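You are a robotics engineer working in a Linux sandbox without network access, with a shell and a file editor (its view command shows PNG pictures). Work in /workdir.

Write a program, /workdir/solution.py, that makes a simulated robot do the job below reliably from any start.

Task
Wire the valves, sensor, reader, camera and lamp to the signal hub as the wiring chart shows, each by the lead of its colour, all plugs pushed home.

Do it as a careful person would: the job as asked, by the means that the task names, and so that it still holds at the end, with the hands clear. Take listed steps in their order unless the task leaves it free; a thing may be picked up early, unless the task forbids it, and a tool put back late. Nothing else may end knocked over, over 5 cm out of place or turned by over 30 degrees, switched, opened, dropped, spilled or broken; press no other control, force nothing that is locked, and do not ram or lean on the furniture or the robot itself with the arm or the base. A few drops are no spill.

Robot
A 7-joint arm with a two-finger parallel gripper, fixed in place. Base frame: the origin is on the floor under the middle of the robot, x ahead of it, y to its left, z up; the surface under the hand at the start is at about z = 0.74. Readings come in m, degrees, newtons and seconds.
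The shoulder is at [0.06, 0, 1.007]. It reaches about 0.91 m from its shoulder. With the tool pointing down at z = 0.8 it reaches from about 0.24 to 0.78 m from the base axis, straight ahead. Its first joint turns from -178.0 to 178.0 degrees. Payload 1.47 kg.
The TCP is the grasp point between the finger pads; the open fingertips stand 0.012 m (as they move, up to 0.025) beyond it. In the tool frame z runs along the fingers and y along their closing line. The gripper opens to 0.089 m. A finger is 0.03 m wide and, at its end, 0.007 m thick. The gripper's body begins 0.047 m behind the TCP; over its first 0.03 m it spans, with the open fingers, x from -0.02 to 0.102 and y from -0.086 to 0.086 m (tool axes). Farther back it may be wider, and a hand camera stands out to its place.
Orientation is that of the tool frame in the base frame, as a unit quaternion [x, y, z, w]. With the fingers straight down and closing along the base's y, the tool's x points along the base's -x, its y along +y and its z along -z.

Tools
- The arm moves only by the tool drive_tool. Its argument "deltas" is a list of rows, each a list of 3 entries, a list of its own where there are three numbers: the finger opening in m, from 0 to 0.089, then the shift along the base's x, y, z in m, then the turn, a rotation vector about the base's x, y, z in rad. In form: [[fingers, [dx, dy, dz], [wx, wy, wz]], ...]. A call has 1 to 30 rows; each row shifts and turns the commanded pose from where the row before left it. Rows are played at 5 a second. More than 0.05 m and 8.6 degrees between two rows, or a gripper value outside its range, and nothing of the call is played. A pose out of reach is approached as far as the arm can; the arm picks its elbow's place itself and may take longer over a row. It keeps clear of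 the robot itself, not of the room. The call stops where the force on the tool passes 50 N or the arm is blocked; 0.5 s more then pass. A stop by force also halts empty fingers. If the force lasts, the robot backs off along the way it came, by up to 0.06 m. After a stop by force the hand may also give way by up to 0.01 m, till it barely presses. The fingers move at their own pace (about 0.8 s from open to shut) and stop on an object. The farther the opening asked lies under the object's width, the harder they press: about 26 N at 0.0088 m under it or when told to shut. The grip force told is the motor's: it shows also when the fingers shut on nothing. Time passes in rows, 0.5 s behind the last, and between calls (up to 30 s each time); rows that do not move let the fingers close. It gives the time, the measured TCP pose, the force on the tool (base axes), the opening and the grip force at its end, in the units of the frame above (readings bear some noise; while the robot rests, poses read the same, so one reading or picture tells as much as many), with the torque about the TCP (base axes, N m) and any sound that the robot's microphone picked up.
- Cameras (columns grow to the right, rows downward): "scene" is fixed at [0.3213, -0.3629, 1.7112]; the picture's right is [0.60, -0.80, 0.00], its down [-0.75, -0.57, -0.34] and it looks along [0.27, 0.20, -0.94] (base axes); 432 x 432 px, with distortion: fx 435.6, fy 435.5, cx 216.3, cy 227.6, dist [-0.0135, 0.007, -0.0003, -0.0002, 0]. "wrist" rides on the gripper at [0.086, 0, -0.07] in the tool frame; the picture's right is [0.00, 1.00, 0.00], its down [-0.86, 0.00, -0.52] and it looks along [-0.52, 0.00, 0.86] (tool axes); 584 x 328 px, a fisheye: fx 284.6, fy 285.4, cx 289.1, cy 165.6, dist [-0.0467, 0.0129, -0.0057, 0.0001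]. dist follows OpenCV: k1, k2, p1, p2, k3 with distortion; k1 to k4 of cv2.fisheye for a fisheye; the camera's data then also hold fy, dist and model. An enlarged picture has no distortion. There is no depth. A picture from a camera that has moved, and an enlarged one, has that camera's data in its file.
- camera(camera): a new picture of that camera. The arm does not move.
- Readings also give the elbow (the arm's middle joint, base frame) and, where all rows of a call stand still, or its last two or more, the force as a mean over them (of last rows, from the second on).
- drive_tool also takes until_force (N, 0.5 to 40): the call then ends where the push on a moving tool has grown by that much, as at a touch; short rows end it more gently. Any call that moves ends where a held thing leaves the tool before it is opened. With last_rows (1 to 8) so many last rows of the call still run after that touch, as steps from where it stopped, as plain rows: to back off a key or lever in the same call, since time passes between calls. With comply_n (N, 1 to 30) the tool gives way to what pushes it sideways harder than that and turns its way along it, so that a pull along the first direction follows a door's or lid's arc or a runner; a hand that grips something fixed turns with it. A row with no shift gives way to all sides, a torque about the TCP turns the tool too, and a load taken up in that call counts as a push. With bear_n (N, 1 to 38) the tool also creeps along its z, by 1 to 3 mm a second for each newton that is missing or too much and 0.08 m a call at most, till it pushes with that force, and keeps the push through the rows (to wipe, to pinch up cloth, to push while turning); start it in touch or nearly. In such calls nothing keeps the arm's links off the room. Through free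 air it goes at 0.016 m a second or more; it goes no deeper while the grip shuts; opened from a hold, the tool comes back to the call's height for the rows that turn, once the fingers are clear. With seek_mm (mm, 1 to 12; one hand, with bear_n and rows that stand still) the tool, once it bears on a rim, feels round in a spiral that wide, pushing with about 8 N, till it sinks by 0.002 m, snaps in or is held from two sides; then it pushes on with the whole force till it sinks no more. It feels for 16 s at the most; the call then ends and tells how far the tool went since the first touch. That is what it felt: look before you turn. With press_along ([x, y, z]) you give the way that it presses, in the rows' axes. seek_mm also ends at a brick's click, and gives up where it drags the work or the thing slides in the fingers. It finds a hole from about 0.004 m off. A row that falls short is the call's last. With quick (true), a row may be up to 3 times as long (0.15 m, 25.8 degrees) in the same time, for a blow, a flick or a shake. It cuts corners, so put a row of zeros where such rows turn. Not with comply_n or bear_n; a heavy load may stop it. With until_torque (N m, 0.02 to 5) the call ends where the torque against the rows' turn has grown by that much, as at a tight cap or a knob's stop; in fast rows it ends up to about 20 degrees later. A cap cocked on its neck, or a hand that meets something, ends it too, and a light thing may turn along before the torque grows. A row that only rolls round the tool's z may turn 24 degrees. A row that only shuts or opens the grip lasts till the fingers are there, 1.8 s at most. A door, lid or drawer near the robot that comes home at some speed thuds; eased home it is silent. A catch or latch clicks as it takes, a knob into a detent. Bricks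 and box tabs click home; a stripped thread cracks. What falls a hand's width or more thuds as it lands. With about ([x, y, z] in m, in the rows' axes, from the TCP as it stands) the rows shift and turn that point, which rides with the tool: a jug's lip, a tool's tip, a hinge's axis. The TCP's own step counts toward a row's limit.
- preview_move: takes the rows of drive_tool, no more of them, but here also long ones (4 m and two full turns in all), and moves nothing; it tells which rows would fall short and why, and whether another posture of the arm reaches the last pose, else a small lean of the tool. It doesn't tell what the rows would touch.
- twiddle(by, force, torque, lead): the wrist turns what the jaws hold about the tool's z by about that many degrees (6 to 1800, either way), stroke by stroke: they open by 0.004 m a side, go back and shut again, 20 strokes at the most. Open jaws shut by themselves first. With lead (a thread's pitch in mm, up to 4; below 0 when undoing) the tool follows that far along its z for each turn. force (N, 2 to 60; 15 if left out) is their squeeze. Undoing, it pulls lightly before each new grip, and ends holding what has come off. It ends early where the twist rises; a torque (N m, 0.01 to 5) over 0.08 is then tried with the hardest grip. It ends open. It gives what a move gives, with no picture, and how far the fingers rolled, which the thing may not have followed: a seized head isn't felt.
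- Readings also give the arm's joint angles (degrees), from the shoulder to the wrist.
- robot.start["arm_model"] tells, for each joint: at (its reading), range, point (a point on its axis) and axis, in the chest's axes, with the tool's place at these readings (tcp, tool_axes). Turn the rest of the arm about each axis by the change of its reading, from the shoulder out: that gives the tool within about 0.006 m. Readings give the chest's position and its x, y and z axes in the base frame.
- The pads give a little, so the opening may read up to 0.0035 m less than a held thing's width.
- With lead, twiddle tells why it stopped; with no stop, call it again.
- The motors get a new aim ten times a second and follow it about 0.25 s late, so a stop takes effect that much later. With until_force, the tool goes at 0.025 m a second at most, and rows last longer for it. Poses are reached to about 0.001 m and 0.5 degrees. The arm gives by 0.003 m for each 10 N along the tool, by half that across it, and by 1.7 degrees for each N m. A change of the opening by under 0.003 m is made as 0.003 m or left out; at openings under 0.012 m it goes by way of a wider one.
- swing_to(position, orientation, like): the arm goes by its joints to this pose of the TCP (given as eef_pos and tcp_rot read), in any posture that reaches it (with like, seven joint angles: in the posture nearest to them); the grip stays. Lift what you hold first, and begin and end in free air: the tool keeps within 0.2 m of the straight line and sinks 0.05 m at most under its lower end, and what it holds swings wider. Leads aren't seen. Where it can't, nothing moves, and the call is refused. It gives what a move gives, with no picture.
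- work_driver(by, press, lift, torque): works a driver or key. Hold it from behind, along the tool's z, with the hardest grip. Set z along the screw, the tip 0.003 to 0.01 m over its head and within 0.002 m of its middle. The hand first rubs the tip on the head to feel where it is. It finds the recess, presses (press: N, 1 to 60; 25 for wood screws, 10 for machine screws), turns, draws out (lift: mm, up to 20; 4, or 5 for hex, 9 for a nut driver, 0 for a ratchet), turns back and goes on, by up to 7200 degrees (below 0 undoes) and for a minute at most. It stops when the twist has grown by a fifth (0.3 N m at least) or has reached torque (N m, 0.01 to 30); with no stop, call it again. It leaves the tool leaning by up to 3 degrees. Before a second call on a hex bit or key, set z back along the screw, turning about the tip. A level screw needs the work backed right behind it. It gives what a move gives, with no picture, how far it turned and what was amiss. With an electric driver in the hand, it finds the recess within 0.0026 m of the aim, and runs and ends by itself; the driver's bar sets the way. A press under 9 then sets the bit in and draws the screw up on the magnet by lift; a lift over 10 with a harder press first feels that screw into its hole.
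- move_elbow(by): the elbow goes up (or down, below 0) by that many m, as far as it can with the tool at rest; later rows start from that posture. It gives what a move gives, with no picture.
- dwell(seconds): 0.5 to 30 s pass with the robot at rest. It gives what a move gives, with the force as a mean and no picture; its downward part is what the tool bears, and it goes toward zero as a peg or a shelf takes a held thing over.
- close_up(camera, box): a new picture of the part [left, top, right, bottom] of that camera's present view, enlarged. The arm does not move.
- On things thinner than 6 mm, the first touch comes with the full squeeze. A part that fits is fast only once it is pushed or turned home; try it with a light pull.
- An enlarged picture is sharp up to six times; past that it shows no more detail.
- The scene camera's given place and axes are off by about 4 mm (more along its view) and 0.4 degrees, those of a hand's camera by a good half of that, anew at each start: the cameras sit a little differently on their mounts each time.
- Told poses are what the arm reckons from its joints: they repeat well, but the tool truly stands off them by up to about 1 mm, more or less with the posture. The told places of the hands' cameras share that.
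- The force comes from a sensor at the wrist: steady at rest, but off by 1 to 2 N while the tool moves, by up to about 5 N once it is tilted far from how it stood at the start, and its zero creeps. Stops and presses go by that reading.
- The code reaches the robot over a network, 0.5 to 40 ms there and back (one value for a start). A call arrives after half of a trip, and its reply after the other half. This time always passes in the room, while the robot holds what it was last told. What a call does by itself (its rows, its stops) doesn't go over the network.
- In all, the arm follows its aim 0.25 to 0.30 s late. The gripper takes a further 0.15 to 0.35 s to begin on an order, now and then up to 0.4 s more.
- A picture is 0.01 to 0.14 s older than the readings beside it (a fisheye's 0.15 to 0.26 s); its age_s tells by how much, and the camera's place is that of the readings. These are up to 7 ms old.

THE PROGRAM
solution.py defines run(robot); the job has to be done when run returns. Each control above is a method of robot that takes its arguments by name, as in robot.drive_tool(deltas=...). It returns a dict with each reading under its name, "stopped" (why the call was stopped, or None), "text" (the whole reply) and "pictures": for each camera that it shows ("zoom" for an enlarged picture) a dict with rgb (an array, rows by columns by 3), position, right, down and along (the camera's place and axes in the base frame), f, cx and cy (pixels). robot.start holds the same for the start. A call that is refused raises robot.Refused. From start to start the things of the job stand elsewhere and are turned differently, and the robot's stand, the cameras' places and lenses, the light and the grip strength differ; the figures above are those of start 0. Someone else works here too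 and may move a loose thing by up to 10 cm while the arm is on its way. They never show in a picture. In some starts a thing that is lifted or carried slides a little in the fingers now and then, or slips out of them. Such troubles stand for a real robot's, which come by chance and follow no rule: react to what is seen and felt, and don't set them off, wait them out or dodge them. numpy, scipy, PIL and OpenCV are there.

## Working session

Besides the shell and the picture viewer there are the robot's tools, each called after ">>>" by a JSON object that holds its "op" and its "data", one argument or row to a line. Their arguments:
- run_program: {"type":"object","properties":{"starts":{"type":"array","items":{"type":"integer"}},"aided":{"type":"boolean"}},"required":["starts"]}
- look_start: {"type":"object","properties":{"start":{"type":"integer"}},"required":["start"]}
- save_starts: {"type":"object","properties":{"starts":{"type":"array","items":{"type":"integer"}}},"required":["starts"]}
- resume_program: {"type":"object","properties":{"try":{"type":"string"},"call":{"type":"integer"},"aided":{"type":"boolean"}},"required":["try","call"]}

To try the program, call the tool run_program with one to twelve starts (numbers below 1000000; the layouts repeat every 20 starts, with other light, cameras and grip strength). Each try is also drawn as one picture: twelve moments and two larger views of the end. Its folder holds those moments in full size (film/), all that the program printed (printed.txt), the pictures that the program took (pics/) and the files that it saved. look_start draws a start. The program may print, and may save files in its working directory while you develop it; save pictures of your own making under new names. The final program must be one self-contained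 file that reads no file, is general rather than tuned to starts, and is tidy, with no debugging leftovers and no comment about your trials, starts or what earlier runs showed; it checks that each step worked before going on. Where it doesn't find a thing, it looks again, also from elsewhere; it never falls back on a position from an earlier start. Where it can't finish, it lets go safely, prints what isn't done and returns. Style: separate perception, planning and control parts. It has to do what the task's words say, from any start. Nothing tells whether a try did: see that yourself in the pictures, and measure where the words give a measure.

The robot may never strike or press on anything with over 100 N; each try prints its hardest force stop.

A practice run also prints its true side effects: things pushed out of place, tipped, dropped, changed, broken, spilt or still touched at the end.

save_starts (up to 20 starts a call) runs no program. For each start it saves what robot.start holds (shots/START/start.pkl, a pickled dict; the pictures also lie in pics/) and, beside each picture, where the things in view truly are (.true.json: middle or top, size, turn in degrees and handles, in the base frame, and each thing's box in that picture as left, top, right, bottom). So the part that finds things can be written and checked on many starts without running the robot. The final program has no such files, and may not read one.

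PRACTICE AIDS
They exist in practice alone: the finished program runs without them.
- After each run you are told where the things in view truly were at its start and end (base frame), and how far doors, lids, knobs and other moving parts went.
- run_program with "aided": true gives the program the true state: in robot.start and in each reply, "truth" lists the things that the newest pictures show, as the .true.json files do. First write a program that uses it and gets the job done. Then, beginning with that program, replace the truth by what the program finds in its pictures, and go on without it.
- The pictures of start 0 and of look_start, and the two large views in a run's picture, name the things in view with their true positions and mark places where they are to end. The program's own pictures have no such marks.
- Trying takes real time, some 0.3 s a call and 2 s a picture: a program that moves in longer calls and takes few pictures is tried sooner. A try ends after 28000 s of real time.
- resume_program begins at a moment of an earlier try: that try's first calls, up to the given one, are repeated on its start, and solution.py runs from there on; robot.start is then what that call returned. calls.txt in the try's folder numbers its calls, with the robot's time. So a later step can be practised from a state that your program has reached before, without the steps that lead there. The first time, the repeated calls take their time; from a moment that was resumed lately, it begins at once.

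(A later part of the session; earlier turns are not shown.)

```bash
cd /workdir; cat src/00_head.py src/60_hand.py src/62_look.py
```

```text
"""Wire the devices on the rail to the signal hub as the wiring chart shows.

Perception   finds the sockets, calibrates the hand camera on them, reads the chart and fits a
             model of a plug to its outline, on the table and between the fingers.
Planning     picks the order of the leads, a grip that is clear of everything, and the arm's posture.
Control      moves the hand, takes a plug and pushes it home by force.
The job at the end of the file ties the three together and checks each step.

Lengths are in metres, angles in degrees. Poses are 4 x 4 matrices. A plug's frame lies in the middle
of its body's front face and a socket's frame in the middle of its mouth; both have x along the
way in and z up.
"""
import functools
import itertools
from dataclasses import dataclass, field

import cv2
import numpy as np
from scipy import ndimage
from scipy.optimize import least_squares, linear_sum_assignment
from scipy.spatial.transform import Rotation
from scipy.special import ndtr

# ======================================================================================
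# The parts
# ======================================================================================

TABLE_GUESS = 0.74
SOCKET_HEIGHT = 0.040
HUB_PITCH = 0.040
HUB_PLACES = (2.5 - np.arange(6)) * HUB_PITCH
HOUSING_HEIGHT = 0.082

BODY_LENGTH = 0.032
BODY_HEIGHT = 0.015
BODY_ROUNDING = 0.003
BOOT_LENGTH = 0.011
BOOT_RADII = (0.00475, 0.00285)
PLUG_LENGTH = BODY_LENGTH + BOOT_LENGTH
CORD_RADIUS = 0.002
CORD_LEG = 0.17
SAME_PLUG = 0.013

FINGER_REACH = 0.0245
FINGER_HALF_WIDTH = 0.015
WIDE_OPEN = 0.089

HUES = {"red": 357.0, "yellow": 48.0, "green": 138.0, "blue": 221.0, "purple": 268.0}
COLOURS = (*HUES, "black")


@dataclass(frozen=True)
class PlugKind:
    """A kind of plug: the mouth of its socket, the width of its body, the length of its tip."""
    mouth: tuple
    width: float
    tip: float
    keyed: bool


PLUG_KINDS = (
    PlugKind((0.0065, 0.0065), 0.015, 0.0095, False),
    PlugKind((0.0045, 0.0045), 0.015, 0.0140, False),
    PlugKind((0.0134, 0.0057), 0.019, 0.0090, True),
    PlugKind((0.0131, 0.0092), 0.019, 0.0130, True),
)


@dataclass(eq=False)
class Socket:
    """A socket: whether a plug is in it and was seen to be home, the gap that the plug showed
    when it had just gone home, and what it has taken to fill the socket."""
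    pose: np.ndarray
    kind: PlugKind
    name: str = "a socket"
    filled: bool = False
    home: bool = False
    home_gap: float = 0.0
    setbacks: int = 0
    tows: int = 0
    unplugs: int = 0
    grips: list = field(default_factory=list)

    def gap(self, plug):
        """How far a plug stands out."""
        return -(invert(self.pose) @ plug)[0, 3]


@dataclass(eq=False)
class Lead:
    """A row of the chart, and where its loose plugs were last seen. Its sockets are listed from left to right."""
    colour: str
    sockets: list
    last_seen: list = field(default_factory=list)

    @property
    def kind(self):
        return self.sockets[0].kind

    @property
    def open_sockets(self):
        return [socket for socket in self.sockets if not socket.filled]

    @property
    def missing(self):
        return max(len(self.open_sockets) - len(self.last_seen), 0)

    def nearest(self, plug):
        return min(self.last_seen, key=lambda old: apart(old, plug), default=None)

    def note(self, found):
        """Keep the loose plugs that were just seen, each in place of the nearest that was seen before."""
        def offset(old):
            return min((apart(old, new) for new in found), default=np.inf)

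        others = sorted((old for old in self.last_seen if offset(old) > SAME_PLUG), key=offset, reverse=True)
        self.last_seen = (found + others)[:len(self.open_sockets)]

    def forget(self, plug):
        self.last_seen = [old for old in self.last_seen if old is not self.nearest(plug)]


@dataclass(eq=False)
class Step:
    """A loose plug and the socket that it is meant for."""
    lead: Lead
    plug: np.ndarray
    socket: Socket


@dataclass
class Rail:
    """The row of housings. Its frame lies in their common front face, at the middle of the hub."""
    pose: np.ndarray
    hub: list
    devices: list

    @property
    def sockets(self):
        return self.hub + self.devices

    @property
    def table(self):
        return self.pose[2, 3] - SOCKET_HEIGHT

    @property
    def yaw(self):
        return yaw_of(self.pose)

    @property
    def ends(self):
        places = [self.along(socket.pose) for socket in self.sockets]
        return min(places) - 0.035, max(places) + 0.035

    def along(self, pose):
        """How far to the left of the hub's middle a pose lies."""
        return (invert(self.pose) @ pose)[1, 3]

    def lying(self, plug):
        """The pose of a plug that lies flat on the table under this one."""
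        return level((*plug[:2, 3], self.table + BODY_HEIGHT / 2), yaw_of(plug))


class Trouble(Exception):
    """A step did not work."""


def attempt(step, *arguments):
    """Do a step. Gives its result, or None after telling what went wrong."""
    try:
        return step(*arguments)
    except Trouble as trouble:
        print(f"Setback: {trouble}.")
        return None


# ======================================================================================
# Geometry
# ======================================================================================

def frame(position=(0.0, 0.0, 0.0), rotation=np.eye(3)):
    pose = np.eye(4)
    pose[:3, :3], pose[:3, 3] = rotation, position
    return pose


def shift(x=0.0, y=0.0, z=0.0):
    return frame((x, y, z))


def turn(axis, degrees):
    return frame(rotation=Rotation.from_euler(axis, degrees, degrees=True).as_matrix())


def nudge(vector):
    """The pose of a shift and a rotation vector in radians."""
    return frame(vector[:3], cv2.Rodrigues(np.array(vector[3:], float))[0])


def invert(pose):
    return frame(-pose[:3, :3].T @ pose[:3, 3], pose[:3, :3].T)


def apply(pose, points):
    return np.asarray(points, float) @ pose[:3, :3].T + pose[:3, 3]


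def rotation_between(start, end):
    """The rotation vector, in base axes and radians, that turns one pose into the other."""
    return Rotation.from_matrix(end[:3, :3] @ start[:3, :3].T).as_rotvec()


def distance(a, b):
    return float(np.linalg.norm(a[:3, 3] - b[:3, 3]))


def apart(plug, other):
    """The distance between the middles of two plugs' bodies."""
    return distance(plug @ shift(-BODY_LENGTH / 2), other @ shift(-BODY_LENGTH / 2))


def yaw_of(pose):
    return bearing(pose[:, 0])


def bearing(point):
    return float(np.degrees(np.arctan2(point[1], point[0])))


def level(position, yaw):
    return frame(position) @ turn("z", yaw)


def leaning(lean):
    """The tool in a level frame: fingers down, camera behind, the wrist leaning back."""
    return turn("y", 180.0 - lean)


def flattened(pose):
    return level(pose[:3, 3], yaw_of(pose))


def wrapped(degrees):
    return (degrees + 180) % 360 - 180


def grid(*axes):
    return np.stack(np.meshgrid(*axes, indexing="ij"), -1).reshape(-1, len(axes))


# ======================================================================================
# Control: the hand
# ======================================================================================

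SHUT = 0.0
STILL = ([0.0] * 3, [0.0] * 3)
SWING_PLACE = (0.44, 0.0, 1.03)
SWING_VARIANTS = ((0.0, 0.0, 20), (0.03, 0.02, 15), (-0.03, 0.04, 25), (0.05, 0.06, 20), (0.0, 0.0, 10))


class OutOfReach(Trouble):
    """The arm stopped short of a pose."""


class Hand:
    """The arm, the gripper and the camera on it."""

    def __init__(self, robot):
        self.robot = robot
        self.reading = robot.start
        self.opening = WIDE_OPEN
        self.posture = None
        self.wide = View(robot.start["pictures"]["wrist"])
        self.mount = invert(self.pose) @ self.wide.told
        self.mount_error = np.zeros(6)
        self.balance = np.ones(3)
        self.sounds = []

    @property
    def pose(self):
        return frame(self.reading["eef_pos"], Rotation.from_quat(self.reading["tcp_rot"]).as_matrix())

    @property
    def force(self):
        return np.array(self.reading.get("mean force", self.reading["force"]), float)

    @property
    def width(self):
        return self.reading["opening"]

    def call(self, control, **arguments):
        """Use one of the robot's controls, and keep what was heard meanwhile."""
        try:
            reply = getattr(self.robot, control)(**arguments)
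        except self.robot.Refused as refusal:
            raise Trouble(f"the robot refused: {refusal}") from refusal
        self.sounds += [line for line in reply["text"].splitlines() if line.startswith("heard")]
        return reply

    def heard(self, sound):
        """Whether there was such a sound since this was last asked."""
        heard = any(sound in line for line in self.sounds)
        self.sounds = [line.replace(sound, "") for line in self.sounds]
        return heard

    def drive(self, steps, **options):
        """Play rows of a shift and a turn. False where the robot stopped them early."""
        rows = [[float(self.opening), list(map(float, move)), list(map(float, spin))] for move, spin in steps]
        for first in range(0, len(rows), 30):
            self.reading = self.call("drive_tool", deltas=rows[first:first + 30], **options)
            if "out of reach" in self.reading["text"]:
                self.posture = None
                raise OutOfReach("a pose is out of reach")
            if self.reading["stopped"]:
                return False
        return True

    def steps(self, waypoints, stride, swivel):
        steps = []
        for start, end in zip((self.pose, *waypoints), waypoints):
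            move, spin = end[:3, 3] - start[:3, 3], rotation_between(start, end)
            count = int(max(np.linalg.norm(move) / stride, np.degrees(np.linalg.norm(spin)) / swivel)) + 1
            steps += [(move / count, spin / count)] * count
        return steps

    def move(self, *waypoints, stride=0.04, rest=1):
        """Go through free air."""
        if not self.drive(self.steps(waypoints, stride, 7.0) + [STILL] * rest):
            raise Trouble(f"the arm was stopped: {self.reading['stopped']}")

    def feel(self, *waypoints, force, stride=0.005):
        """Go slowly until the way ends or something resists. True where the way was free."""
        return self.drive(self.steps(waypoints, stride, 3.0), until_force=force)

    def slide(self, held, target):
        """Shift, without turning, until something held is at a place. The joints then keep their
        direction, and their play does not show."""
        self.move(frame(target[:3, 3] - (self.pose @ held)[:3, 3]) @ self.pose, stride=0.005)

    def set_fingers(self, opening):
        self.opening = opening
        self.drive([STILL] * 3)

    def retire(self):
        """Go high over the table and well back from the rail."""
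        away = frame((-0.04 * (self.pose[0, 3] > 0.52), 0.0, max(0.92 - self.pose[2, 3], 0.0)))
        self.move(away @ self.pose, frame(SWING_PLACE) @ leaning(20), rest=0)

    def take_posture(self, posture):
        """Bring the elbow to one side. The arm does not find a way from every place."""
        if posture is self.posture:
            return
        self.retire()
        for ahead, up, lean in SWING_VARIANTS:
            position = np.add(SWING_PLACE, (ahead, 0.0, up)).tolist()
            orientation = Rotation.from_matrix(leaning(lean)[:3, :3]).as_quat().tolist()
            try:
                self.reading = self.call("swing_to", position=position, orientation=orientation, like=list(posture))
            except Trouble:
                self.move(frame(position) @ leaning(lean), rest=0)
            else:
                self.posture = posture
                return
        raise Trouble("the arm could not change its posture")

    def travel(self, tool):
        """Go to a pose with empty fingers, over the top of the plugs and cords, and come to rest for a picture.
        For that it will do to come near."""
        self.take_posture(choose_posture([tool], self.posture))
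        try:
            self.move(tool, rest=2)
        except OutOfReach:
            self.drive([STILL] * 2)

    def viewpoint(self, point, span, lean, yaw, rise=0.0):
        """The tool's pose from which a point shows span away, rise degrees above the picture's middle."""
        tool = turn("z", yaw) @ leaning(lean)
        seen = apply(tool @ self.mount @ turn("x", rise), [0.0, 0.0, span])
        return frame(np.asarray(point) - seen) @ tool

    def view_of(self, reply):
        return View(next(iter(reply["pictures"].values())), self.mount_error, self.balance)

    def look(self):
        return self.view_of(self.call("camera", camera="wrist"))

    def look_closely(self, point, radius):
        """An enlarged picture of what lies within a radius of a point."""
        camera = self.pose @ self.mount @ nudge(self.mount_error)
        half = int(np.clip(radius * self.wide.focal[0] / distance(camera, frame(point)), 50, 160))
        column, row = np.clip(self.wide.project(point, camera), half, self.wide.size - half).astype(int).tolist()
        box = [column - half, row - half, column + half, row + half]
        return self.view_of(self.call("close_up", camera="wrist", box=box))


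# ======================================================================================
# Control: looking
# ======================================================================================

SCAN_PLACES = ((-0.11, -0.24), (-0.11, 0.0), (-0.11, 0.22), (-0.06, 0.11), (-0.06, -0.12), (-0.2, -0.36),
               (-0.24, -0.14), (-0.24, 0.14), (-0.2, 0.36), (-0.05, 0.34), (-0.05, -0.36))
CLEAR_PLUG = 0.72
FAINT_PLUG = 0.55


def survey(hand, offset):
    """Find the sockets, calibrate the camera on them and read the chart. Gives the rail and the leads.
    offset shifts the places from which it looks."""
    hand.opening, hand.mount_error, hand.balance = WIDE_OPEN, np.zeros(6), np.ones(3)
    for across in (-0.04, 0.12, -0.16):
        hand.travel(hand.viewpoint((0.70, across + offset, TABLE_GUESS + SOCKET_HEIGHT), 0.34, 25, 0))
        face = find_hub(hand.look())
        if face is not None:
            break
    else:
        raise Trouble("the hub was not found")

    def look_at(place, span, lean, yaw, radius):
        point = apply(face, place)
        hand.travel(hand.viewpoint(point + [0.0, offset, 0.0], span, lean, yaw_of(face) + yaw, rise=6.0))
        return hand.look_closely(point, radius)

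    chart = look_at((0.14, 0.0, 0.15), 0.46, 45, 0, 0.23)
    views = [look_at((0.0, across, 0.0), span, lean, yaw, 0.15) for across, span, lean, yaw in (
        (0.0, 0.32, 44, 0), (0.0, 0.22, 28, 0), (0.0, 0.30, 3, 0), (0.0, 0.27, 28, -32), (0.23, 0.25, 33, 0),
        (-0.23, 0.25, 33, 0), (0.0, 0.27, 28, 35))]
    _, face, places, _ = calibrate(views, face, HUB_PLACES)
    face = face @ shift(y=places.mean())
    places = list(places - places.mean())
    for pose, _ in itertools.chain(*(scan_face(view, face) for view in views)):
        place = (invert(face) @ pose)[1, 3]
        if np.abs(np.subtract(places, place)).min() > 0.02:
            places.append(place)
    hand.mount_error, face, places, kinds = calibrate(views, face, places)
    hand.balance = white_balance(views[1], face)
    sockets = [Socket(face @ shift(y=place), kind) for place, kind in zip(places, kinds)]
    rail = Rail(face, sockets[:len(HUB_PLACES)], [socket for socket in sockets[len(HUB_PLACES):] if socket.kind])
    for number, socket in enumerate(rail.hub, 1):
        socket.name = f"hub {number}"
    chart.pose = chart.told @ nudge(hand.mount_error)
    chart.rgb *= hand.balance
    rows = read_chart(chart, rail)
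    if len(rows) != len(rail.hub) or len(rows) > len(rail.devices):
        raise Trouble("the chart's rows and the devices' sockets do not tally")
    leads = match_chart(rows, rail, views)
    rail.devices = [socket for socket in rail.devices if any(socket in lead.sockets for lead in leads)]
    return rail, leads


class Lookout:
    """Takes the camera to what has to be seen, and keeps track of the loose plugs."""

    def __init__(self, hand, rail, leads):
        self.hand, self.rail, self.leads = hand, rail, leads

    def look_down(self, point, least_score=CLEAR_PLUG):
        """Map the table around a point, from as steeply above as the arm can, and note the plugs on it."""
        point = (min(point[0], self.rail.pose[0, 3] - 0.05), point[1], self.rail.table)
        self.hand.opening = 0.03
        self.hand.travel(self.hand.viewpoint(point, 0.27, least_lean(point), bearing(point), rise=12.0))
        table_map = TableMap(self.hand.look(), self.rail)
        for lead in self.leads:
            lead.note(table_map.loose_plugs(lead, least_score if lead.missing else CLEAR_PLUG))
        return table_map

    def scan_table(self):
        """Look over the table from one place after another until no loose plug is missing."""
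        for number, place in enumerate(SCAN_PLACES):
            if any(lead.missing for lead in self.leads):
                self.look_down(apply(self.rail.pose, (*place, 0.0)), CLEAR_PLUG if number < 3 else FAINT_PLUG)

    def views_of(self, step):
        """Enlarged pictures of a lying plug from above, from aside and from behind. Setbacks vary the places."""
        hand, tries = self.hand, step.socket.setbacks
        middle = apply(step.plug, (-0.03, 0.0, 0.0))
        lean = max(least_lean(middle), 12.0)
        behind = frame((0.0, 0.0, 0.075)) @ tool_around(step.plug, self.rail.table, 0.02, lean)
        if not in_reach(behind) or clearance(behind, hand.opening, rail_boxes(self.rail)) < 0.005:
            behind = hand.viewpoint(middle, 0.2, lean, bearing(middle), rise=6.0)
        posture = choose_posture([behind, step.socket.pose @ leaning(lean)], hand.posture)
        hand.take_posture(posture if room_to_turn(posture, [behind]) > 0 else choose_posture([behind], hand.posture))
        aside = np.array([0.0, np.copysign(0.1, middle[1]) * (-1) ** tries, 0.0])
        views = []
        for tool in (hand.viewpoint(middle - aside, 0.22, lean, bearing(middle - aside), rise=12.0),
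                     hand.viewpoint(middle + 0.15 * (tries % 3) * aside, 0.25, least_lean(middle), bearing(middle), rise=14.0),
                     behind):
            hand.travel(tool)
            views.append(hand.look_closely(middle, 0.065))
        return [views[1], views[0], views[2]]

    def inspect(self, step):
        """Measure a step's plug, and give its surroundings."""
        rail, lead, views = self.rail, step.lead, self.views_of(step)
        maps = [TableMap(view, rail) for view in views]
        nearby = [pose for pose in maps[0].loose_plugs(lead, 0.45)
                  if lead.nearest(pose) is step.plug and apart(pose, step.plug) < 0.03]
        guess = max([*nearby[:1], step.plug], key=lambda pose: fit_plug(views[:1], pose, lead, ON_TABLE)[1])
        plug, share = fit_lying_plug(views, guess, lead, rail)
        if share < 0.4:
            raise Trouble(f"the {lead.colour} plug is not where it seemed to be")
        lead.forget(step.plug)
        step.plug, boxes = plug, rail_boxes(rail)
        for other in self.leads:
            found = [pose for pose in maps[0].loose_plugs(other, CLEAR_PLUG) if apart(pose, plug) > SAME_PLUG]
            other.note([plug] + found if other is lead else found)
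            for pose in other.last_seen:
                if pose is not plug:
                    pose = fit_plug(views[:1], pose, other, ON_TABLE)[0] if apart(pose, plug) < 0.06 else pose
                    boxes += plug_boxes(pose, other.kind.width)
        return Surroundings(step, rail, boxes, maps)

    def plug_at(self, lead, socket):
        """The pose of the lead's plug in a socket, seen from above or else from behind. None where none shows."""
        hand, middle = self.hand, apply(socket.pose, (-0.02, 0.0, 0.0))
        for tool in (hand.viewpoint(middle, 0.22, least_lean(middle * 1.04) + 2, self.rail.yaw, rise=14.0),
                     frame((-0.01, 0.0, 0.07)) @ tool_around(socket.pose, 0.0, 0.02, BEST_LEAN)):
            hand.travel(tool)
            plug, share = fit_seated_plug(hand.look_closely(middle, 0.04), socket.pose, lead)
            if share > 0.55:
                return plug
        return None
```

```bash
cd /workdir; cat src/65_handle.py
```

```text
# ======================================================================================
# Control: handling a plug
# ======================================================================================

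ENTER_FORCE = 10.0
ENTERED = 0.003
PUSH_FORCES = (22.0, 32.0)
SEARCHES = (0.003, 0.005)
TOW_HEIGHT = 0.03
CARRY_HEIGHT = 0.068


class Handling:
    """One plug from the grip to the letting go, which ends the with-block. After trouble on the way
    it is laid back first. held is its pose in the tool's frame."""

    def __init__(self, hand, rail, lead):
        self.hand, self.rail, self.lead = hand, rail, lead
        self.held = self.refuge = None

    def __enter__(self):
        return self

    def __exit__(self, trouble, *_):
        hand = self.hand
        if trouble and self.refuge is not None:
            attempt(self.lay, self.refuge, CARRY_HEIGHT)
        if hand.opening == SHUT:
            hand.set_fingers(hand.width + RELEASE_GAP)
        hand.move(hand.pose @ shift(z=-0.065), stride=0.02)

    @property
    def plug(self):
        return self.hand.pose @ self.held

    @property
    def gripping(self):
        return self.hand.width > 0.003

    @property
    def place(self):
        """The plug's pose in the rail's frame."""
        return invert(self.rail.pose) @ self.plug

    def take(self, plug, grip):
        """Come down around a plug and shut the fingers on it."""
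        hand, lead = self.hand, self.lead
        hand.opening = grip.opening
        hand.move(grip.tool @ shift(z=-0.07), grip.tool @ shift(z=-0.055), stride=0.02, rest=0)
        hand.feel(grip.tool @ shift(z=-0.022), force=4.0)
        if not hand.feel(frame(grip.tool[:3, 3], hand.pose[:3, :3]), force=3.0, stride=0.003):
            if (invert(grip.tool) @ hand.pose)[2, 3] < -0.005:
                raise Trouble(f"a finger came down on something beside the {lead.colour} plug")
            hand.move(hand.pose @ shift(z=-0.0012))
        hand.set_fingers(SHUT)
        if abs(hand.width - grip.thickness) > (0.0015 if grip.thickness == lead.kind.width else 0.004):
            raise Trouble(f"the fingers did not shut on the {lead.colour} plug alone")
        held = invert(hand.pose) @ plug
        self.held = shift(held[0, 3], 0.0, held[2, 3]) @ turn("y", np.degrees(np.arctan2(-held[2, 0], held[0, 0])))
        self.refuge = self.rail.lying(plug @ shift(-0.04 * (plug[2, 3] > self.rail.table + 0.03)))

    def tool_for(self, place):
        return self.rail.pose @ place @ invert(self.held)

    def lead_along(self, *places, force=6.0):
        """Take the plug through poses in the rail's frame, stopping if it is lost or its cord holds it back."""
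        if not self.hand.feel(*map(self.tool_for, places), force=force, stride=0.02):
            raise Trouble(f"the {self.lead.colour} plug was lost or held back on its way")

    def lay(self, spot, height):
        """Carry the plug at a height over the table to a spot and lower it there, or where the way ends."""
        here, there, up = self.place, invert(self.rail.pose) @ spot, height - SOCKET_HEIGHT
        self.refuge = None
        try:
            if self.gripping:
                self.lead_along(level((min(here[0, 3], -0.03), here[1, 3], up), yaw_of(here)),
                                level((*there[:2, 3], up), yaw_of(there)))
        finally:
            if self.gripping:
                self.hand.feel(frame((0.0, 0.0, spot[2, 3] - self.plug[2, 3])) @ self.hand.pose, force=3.0)
            self.lead.note([self.rail.lying(self.plug)])

    def draw_back(self):
        """Pull a plug that is held by its boot out from between its neighbours."""
        self.lead_along(self.place @ shift(z=0.006), self.place @ shift(-0.04, 0.0, 0.008))

    def carry(self, socket):
        """Bring the plug over the other plugs to its socket."""
        here, up = self.place, CARRY_HEIGHT - SOCKET_HEIGHT
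        before, along = -self.lead.kind.tip - 0.021, self.rail.along(socket.pose)
        back = min(here[0, 3], before - 0.01)
        self.lead_along(level((back, here[1, 3], up), yaw_of(here)), shift(back, along, up), shift(before, along, up))

    def touch_housing(self, socket):
        """Learn how far the plug stands out of the fingers by touching the housing under a socket with its tip."""
        tip, along = self.lead.kind.tip, self.rail.along(socket.pose)
        self.lead_along(shift(-tip - 0.021, along, -0.012))
        if self.hand.feel(self.tool_for(shift(0.012 - tip, along, -0.012)), force=3.0, stride=0.0015):
            raise Trouble(f"the {self.lead.colour} plug has slid too far into the fingers")
        self.held = self.held @ shift(-tip - self.place[0, 3])
        self.hand.move(self.plug @ shift(-0.01) @ invert(self.held), stride=0.005, rest=0)

    def aim(self, socket, touched):
        """From just before and below a socket, measure the plug in the fingers and the mouth in one picture.
        Gives the mouth's pose."""
        hand, lead = self.hand, self.lead
        self.lead_along(shift(-lead.kind.tip - 0.021, self.rail.along(socket.pose), -0.009))
        hand.drive([STILL])
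        view = hand.look_closely(apply(self.plug, (-0.008, 0.0, 0.004)), 0.038)
        plug, share = fit_held_plug(view, self.plug, lead, touched)
        room = clearance(socket.pose @ invert(plug) @ hand.pose, hand.width, rail_boxes(self.rail, but=socket))
        if share < 0.25 or room < 0.0 or abs(hand.width - lead.kind.width) > 0.002:
            raise Trouble(f"the {lead.colour} plug does not sit well in the fingers")
        self.held = invert(hand.pose) @ plug
        mouth = measure_mouth(view, socket.pose, 0.004)
        return socket.pose if mouth is None else mouth[0]

    def push_home(self, mouth, search):
        """Set the plug's tip into a mouth, feeling round for it by search where it meets the rim, and push.
        Gives whether it snapped in, and how far it stayed out."""
        hand, tip, inward = self.hand, self.lead.kind.tip, mouth[:3, 0]

        def push(rows, force, **feeling):
            hand.drive([STILL] * rows, bear_n=force, press_along=list(inward), **feeling)
            return hand.heard("snap"), -(invert(mouth) @ self.plug)[0, 3]

        hand.move(mouth @ shift(-tip - 0.013) @ invert(self.held), stride=0.01)
        for gap in (0.008, 0.003):
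            hand.slide(self.held @ shift(tip), mouth @ shift(-gap))
        free = hand.force
        hand.heard("snap")
        snapped, gap = push(7, ENTER_FORCE)
        if not snapped and gap > tip - ENTERED:
            snapped, gap = push(2, PUSH_FORCES[0], seek_mm=round(1000 * search))
        for force in PUSH_FORCES:
            if not snapped and gap < tip - ENTERED:
                snapped, gap = push(9, force)
        self.ease_off(free, inward)
        return snapped, gap

    def ease_off(self, free, inward):
        """Give way until the arm presses only lightly, so that it does not spring when it lets go."""
        for _ in range(4):
            load = self.hand.force - free + 1.5 * inward
            if np.linalg.norm(load) < 3.5:
                return
            self.hand.drive([(0.00028 * load, np.zeros(3)), STILL, STILL])

    def withdraw(self):
        """Pull the plug straight back until its tip is clear of the housing."""
        self.lead_along(shift(min(-self.lead.kind.tip - 0.008 - self.place[0, 3], 0.0)) @ self.place, force=25.0)
        self.hand.heard("pop")

    def insert(self, socket):
        """Aim the plug and push it home. True where it was heard to snap in."""
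        for again, search in enumerate(SEARCHES):
            if again:
                self.touch_housing(socket)
            snapped, gap = self.push_home(self.aim(socket, touched=again > 0), search)
            if snapped or (again and gap < 0.0005):
                return snapped
            self.withdraw()
        raise Trouble(f"the {self.lead.colour} plug did not go into {socket.name}")
```

```bash
cd /workdir; cat src/70_job.py; cat dev/tail.py
```

```text
# ======================================================================================
# The job
# ======================================================================================

ROUNDS = 4
MOVES_PER_ROUND = 40
SETBACKS_PER_ROUND = 3
TOW_COST = 0.9
UNPLUG_COST = 1.45
HOME_GAP = 0.003
CREEP = 0.0015


class Wiring:
    """Plugs the leads in, one end after the other, and sees that they stay in."""

    def __init__(self, hand, rail, leads):
        self.hand, self.rail, self.leads = hand, rail, leads
        self.lookout = Lookout(hand, rail, leads)

    # ---- moves ----

    def handling(self, lead, *tools):
        self.hand.take_posture(choose_posture(tools, self.hand.posture))
        return Handling(self.hand, self.rail, lead)

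    def plug_in(self, step, grip):
        """Take a loose plug and push it into its socket."""
        step.socket.grips.append(grip)
        with self.handling(step.lead, grip.tool, step.socket.pose @ invert(step.plug) @ grip.tool) as handling:
            handling.take(step.plug, grip)
            step.lead.forget(step.plug)
            handling.carry(step.socket)
            snapped = handling.insert(step.socket)
        self.confirm(step.lead, step.socket, snapped)

    def tow(self, around, grip, table_map, cords_to_come=()):
        """Move a loose plug to where it is easier to take."""
        step, cords = around.step, list(present_cords(self.leads).values())
        others = [other for other in steps_of(self.leads, self.rail) if other.plug is not step.plug]
        step.socket.tows += 1
        step.socket.grips.append(grip)
        spot = plan_spot(step, others, grip, [*cords, *cords_to_come], around.boxes, table_map,
                         choose_posture([grip.tool], self.hand.posture))
        with self.handling(step.lead, grip.tool) as handling:
            handling.take(step.plug, grip)
            step.lead.forget(step.plug)
            if grip.thickness < step.lead.kind.width:
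                handling.draw_back()
            handling.lay(spot, CARRY_HEIGHT if crosses(cords, step.plug, spot) else TOW_HEIGHT)

    def unplug(self, lead, socket, table_map):
        """Pull a plug out again and lay it aside, because its cord hangs over another."""
        others, grip = steps_of(self.leads, self.rail), seated_grip(socket.pose, lead)
        cords = [cord for (owner, _), cord in present_cords(self.leads).items() if owner is not lead]
        boxes = rail_boxes(self.rail, but=socket)
        for other in others:
            boxes += plug_boxes(other.plug, other.lead.kind.width)
        socket.unplugs += 1
        spot = plan_spot(Step(lead, socket.pose, socket), others, grip, cords, boxes, table_map,
                         choose_posture([grip.tool], self.hand.posture))
        with self.handling(lead, grip.tool) as handling:
            handling.take(socket.pose, grip)
            socket.filled = socket.home = False
            handling.withdraw()
            handling.lay(spot, CARRY_HEIGHT)

    def reseat(self, lead, socket, plug):
        """Pull out a plug that does not sit right and push it in anew."""
        grip = seated_grip(plug, lead)
        with self.handling(lead, grip.tool) as handling:
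            handling.take(plug, grip)
            socket.filled = socket.home = False
            handling.withdraw()
            snapped = handling.insert(socket)
        self.confirm(lead, socket, snapped)

    # ---- checks ----

    def confirm(self, lead, socket, snapped):
        """See that a plug which was just pushed in is home, and note how it sits."""
        socket.filled, socket.home_gap = True, 0.0
        plug = self.lookout.plug_at(lead, socket)
        socket.filled = plug is not None
        socket.home = socket.filled and socket.gap(plug) < (HOME_GAP if snapped else CREEP)
        if not socket.home:
            raise Trouble(f"the {lead.colour} plug does not show home in {socket.name}")
        socket.home_gap = socket.gap(plug)

    def check(self, lead, socket):
        """See whether a socket's plug is home, and put it right if it has crept out. True where it was home."""
        plug = self.lookout.plug_at(lead, socket)
        socket.filled = plug is not None
        socket.home = socket.filled and socket.gap(plug) < socket.home_gap + CREEP
        if socket.filled and not socket.home:
            self.reseat(lead, socket, plug)
            return False
        return socket.home

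    def audit(self, wanted):
        """Check the wanted sockets from right to left. True where all their plugs were home."""
        pairs = [(lead, socket) for lead in self.leads for socket in lead.sockets if wanted(lead, socket)]
        pairs.sort(key=lambda pair: self.rail.along(pair[1].pose))
        return all([attempt(self.check, lead, socket) for lead, socket in pairs])

    # ---- choices ----

    def serve(self, step, table_map):
        """Plug a step's plug in, or clear the way for that, whichever promises more."""
        socket, options = step.socket, []
        around = attempt(self.lookout.inspect, step)
        blocker = worst_cover(self.leads, step, around.hanging if around else {})
        if around:
            if grip := plan_grip(around):
                options.append((grip.cost, self.plug_in, (step, grip)))
            if grip := plan_tow(around):
                options.append((grip.cost + TOW_COST + 0.4 * socket.tows, self.tow, (around, grip, table_map)))
        elif not blocker:
            step.lead.forget(step.plug)
        if blocker and (around or socket.setbacks):
            cost = UNPLUG_COST + 0.5 * blocker[1].unplugs - 0.1 * socket.setbacks
            options.append((cost, self.unplug, (*blocker, table_map)))
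        if not options:
            raise Trouble(f"the {step.lead.colour} plug cannot be taken as it lies")
        _, move, arguments = min(options, key=lambda option: option[0])
        move(*arguments)

    def make_way(self, step, table_map, cords_to_come):
        """Move a plug from under where cords are going to hang."""
        around = self.lookout.inspect(step)
        grip = plan_tow(around)
        if grip is None or grip.cost > UNPLUG_COST:
            raise Trouble(f"there is no room to move the {step.lead.colour} plug aside")
        self.tow(around, grip, table_map, cords_to_come)

    def steps(self, patience):
        return [step for step in steps_of(self.leads, self.rail) if step.socket.setbacks < patience]

    def advance(self, patience):
        """Plan, look where the plan begins and plan again until the two agree; then make one move."""
        table_map = looked_at = None
        for _ in range(3):
            plan = Plan(self.steps(patience), self.hand.pose)
            step = plan.threatened() or plan.steps[0]
            if table_map and apart(step.plug, looked_at) < 0.06:
                break
            looked_at, table_map = step.plug, self.lookout.look_down(step.plug[:3, 3])
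        step.plug = step.lead.nearest(step.plug)
        try:
            if step is plan.steps[0]:
                self.serve(step, table_map)
            else:
                self.make_way(step, table_map, plan.next_cords())
        except Trouble:
            step.socket.setbacks += 1
            raise

    def work_round(self, patience):
        """Make moves until no plug is left that has had fewer setbacks than patience allows."""
        missing = 0
        for _ in range(MOVES_PER_ROUND):
            if self.hand.heard("pop"):
                self.audit(lambda _, socket: socket.filled)
            if sum(lead.missing for lead in self.leads) > missing:
                attempt(self.lookout.scan_table)
                self.audit(lambda lead, socket: lead.missing and not socket.filled)
            missing = sum(lead.missing for lead in self.leads)
            if not self.steps(patience):
                return
            attempt(self.advance, patience)

    def run(self):
        for number in range(1, ROUNDS + 1):
            self.work_round(number * SETBACKS_PER_ROUND)
            if self.audit(lambda *_: True):
                return


def run(robot):
    hand = Hand(robot)
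    found = next(filter(None, (attempt(survey, hand, offset) for offset in (0.0, 0.03, -0.03, 0.06))), None)
    if found is None:
        print("Not done: the sockets and the chart could not be made out, so nothing is wired.")
    else:
        rail, leads = found
        Wiring(hand, rail, leads).run()
        missing = [f"the {lead.colour} plug into {socket.name}" for lead in leads for socket in lead.sockets if not socket.home]
        print(f"Not done: {', '.join(missing)}." if missing else "All plugs are home.")
    attempt(hand.retire)


# ---- development logging ----
import pickle as _pickle, time as _time, traceback as _tb
np.set_printoptions(precision=3, suppress=True, linewidth=200)
_T0 = _time.time(); _N = [0]; _PIC = [0]; _COL = [None]
def _show(p):
    e = Rotation.from_matrix(p[:3, :3]).as_euler('ZYX', degrees=True)
    return f'({p[0,3]*1e3:.1f},{p[1,3]*1e3:.1f},{p[2,3]*1e3:.1f} y{e[0]:.1f} p{e[1]:.1f} r{e[2]:.1f})'
def _sock(s): return 'H' + s.name[-1] if s.name.startswith('hub') else 'D'
def _fmt(x):
    if isinstance(x, np.ndarray) and x.shape == (4, 4): return _show(x)
    if isinstance(x, Grip): return f'Grip({_show(x.tool @ invert(leaning(0)))} o{x.opening*1e3:.1f} t{x.thickness*1e3:.1f} c{x.cost:.2f})'
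    if isinstance(x, Surroundings): return f'{x.lead.colour}@{_show(x.plug)}' + ''.join(f' hang-{c}{v:.1f}' for c, v in x.hanging.items() if v > .1)
    if isinstance(x, Lead): return x.colour
    if isinstance(x, Step): return f'{x.lead.colour}@{_show(x.plug)}->{_sock(x.socket)}'
    if isinstance(x, Socket): return _sock(x)
    if isinstance(x, (list, tuple)): return '[' + ', '.join(_fmt(y) for y in x[:6]) + (f' ..{len(x)}' if len(x) > 6 else '') + ']'
    if isinstance(x, (float, np.floating)): return f'{x:.4f}'
    if isinstance(x, np.ndarray) and x.size > 20: return f'<{x.shape}>'
    if isinstance(x, (str, int, bool, np.bool_, np.ndarray, type(None))): return str(x)
    if isinstance(x, View): return f'pic{getattr(x, "n", "?")}'
    return type(x).__name__
class _Robot:
    def __init__(s, r): s.r = r; s.start = r.start; s.Refused = r.Refused
    def __getattr__(s, name):
        def call(**kw):
            t = _time.time(); rep = getattr(s.r, name)(**kw); _N[0] += 1
            opts = {k: v for k, v in kw.items() if k not in ('deltas', 'press_along', 'orientation', 'camera')}
            line = f'    #{_N[0]} {name} {len(kw.get("deltas", ""))} {opts} {_time.time() - t:.1f}s'
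            if 'eef_pos' in rep:
                T = frame(rep['eef_pos'], Rotation.from_quat(rep['tcp_rot']).as_matrix())
                line += f' t={rep.get("time_s")} {_show(T @ invert(leaning(0)))} F{np.array(rep.get("mean force", rep["force"]))} o{rep["opening"]*1e3:.1f} j{np.round(rep["joint angles"]).astype(int)}'
            known = ('time_s', 'eef_pos', 'tcp_rot', 'force', 'mean force', 'moment', 'opening', 'grip_force', 'joint angles', 'elbow', 'chest', 'joints allow')
            if not rep.get('pictures'): line += ' ' + ' | '.join(l for l in rep['text'].split('\n') if not l.startswith(known))
            if rep.get('stopped'): line += ' STOPPED ' + str(rep['stopped'])
            for c, p in (rep.get('pictures') or {}).items():
                p = dict(p); _PIC[0] = _N[0]; cv2.imwrite(f'p{_N[0]:04d}.png', p.pop('rgb')[..., ::-1]); _pickle.dump(p, open(f'p{_N[0]:04d}.pkl', 'wb'))
            if rep.get('pictures') and 'truth' in rep:
                _pickle.dump(rep['truth'], open(f't{_N[0]:04d}.pkl', 'wb'))
                if _COL[0]: line += ' TRUE ' + ' '.join(f"({t['centre'][0]*1e3:.0f},{t['centre'][1]*1e3:.0f},{t['centre'][2]*1e3:.0f} y{t.get('yaw',-90)+90:.0f} t{t.get('tilt')})" for t in rep['truth'] if t['name'] == _COL[0] + ' plug')
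            print(line, flush=True)
            return rep
        return call
_view_of = Hand.view_of
def _vo(self, reply):
    v = _view_of(self, reply); v.n = _PIC[0]; return v
Hand.view_of = _vo
_DEPTH = [0]
def _trace(owner, name, enter=False, quiet=False):
    f = owner.get(name) if isinstance(owner, dict) else getattr(owner, name, None)
    if f is None: return
    def g(*a, **k):
        if enter and len(a) > 1 and isinstance(a[1], Lead): _COL[0] = a[1].colour
        if enter and len(a) > 1 and isinstance(a[1], Step): _COL[0] = a[1].lead.colour
        if enter: print(f'> {name} {_fmt(a[1:])} [{_time.time() - _T0:.0f}s]', flush=True)
        t = _time.process_time(); _DEPTH[0] += quiet
        try: r = f(*a, **k)
        finally: _DEPTH[0] -= quiet
        if not _DEPTH[0] and (r is not None or not enter): print(f'  {name}{"" if enter else _fmt(a)[:170]} = {_fmt(r)} cpu{_time.process_time() - t:.1f}', flush=True)
        return r
    if isinstance(owner, dict): owner[name] = g
    else: setattr(owner, name, g)
for _n in ('find_hub', 'calibrate', 'read_chart', 'plan_grip', 'plan_tow', 'match_chart', 'worst_cover', 'crosses', 'fit_lying_plug', 'fit_held_plug', 'fit_seated_plug'): _trace(globals(), _n)
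_trace(globals(), 'plan_spot', quiet=True)
for _c in (Wiring, Lookout, Handling):
    for _n, _f in list(vars(_c).items()):
        if callable(_f) and (not _n.startswith('_') or _n == '__exit__') and _n not in ('tool_for', 'lead_along', 'ease_off', 'handling', 'steps', 'views_of'): _trace(_c, _n, enter=True)
_Plan = Plan
class Plan(_Plan):
    def __init__(s, steps, place):
        t = _time.process_time(); super().__init__(steps, place)
        if not _DEPTH[0] and s.steps:
            v = s.threatened()
            print('  PLAN', ' '.join(f'{x.lead.colour[:3]}{_sock(x.socket)}({x.plug[0,3]*1e3:.0f},{x.plug[1,3]*1e3:.0f},{yaw_of(x.plug):.0f})' for x in s.steps), f'c{s.cost:.2f}', 'THREAT ' + _fmt(v) if v else '', f'cpu{_time.process_time() - t:.1f}', flush=True)
_advance = Wiring.advance
def _adv(self, patience):
    if _time.time() - _T0 > _LIMIT: raise SystemError('time limit')
    print('  STATE', _N[0], [(l.colour, [(int(s.filled), round(float(s.home_gap), 4)) for s in l.sockets]) for l in self.leads])
    return _advance(self, patience)
Wiring.advance = _adv
_LIMIT = 2400
_survey = survey
def survey(hand, offset):
    r = _survey(hand, offset); rail, leads = r
    print('SURVEY', _show(rail.pose), hand.mount_error * 1e3, hand.balance, [(l.colour, [(s.name, round(rail.along(s.pose), 4)) for s in l.sockets], PLUG_KINDS.index(l.kind)) for l in leads])
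    _pickle.dump(dict(face=rail.pose, mount=hand.mount_error, balance=hand.balance, hand_mount=hand.mount, hub=[(s.pose, PLUG_KINDS.index(s.kind)) for s in rail.hub], dev=[(s.pose, PLUG_KINDS.index(s.kind)) for s in rail.devices],
                      leads=[(l.colour, [rail.sockets.index(s) for s in l.sockets]) for l in leads]), open('survey.pkl', 'wb'))
    return r
_find_plugs = TableMap.find_plugs
def _fp(self, colour, width):
    r = _find_plugs(self, colour, width)
    if colour == _COL[0]: print('  find_plugs', colour, _fmt(r))
    return r
TableMap.find_plugs = _fp
_run = run
def run(robot):
    try: _run(_Robot(robot))
    except Exception: _tb.print_exc(file=__import__('sys').stdout)
    print((' ' * 3000 + '\n') + 'END', round(_time.time() - _T0), 's real')
```

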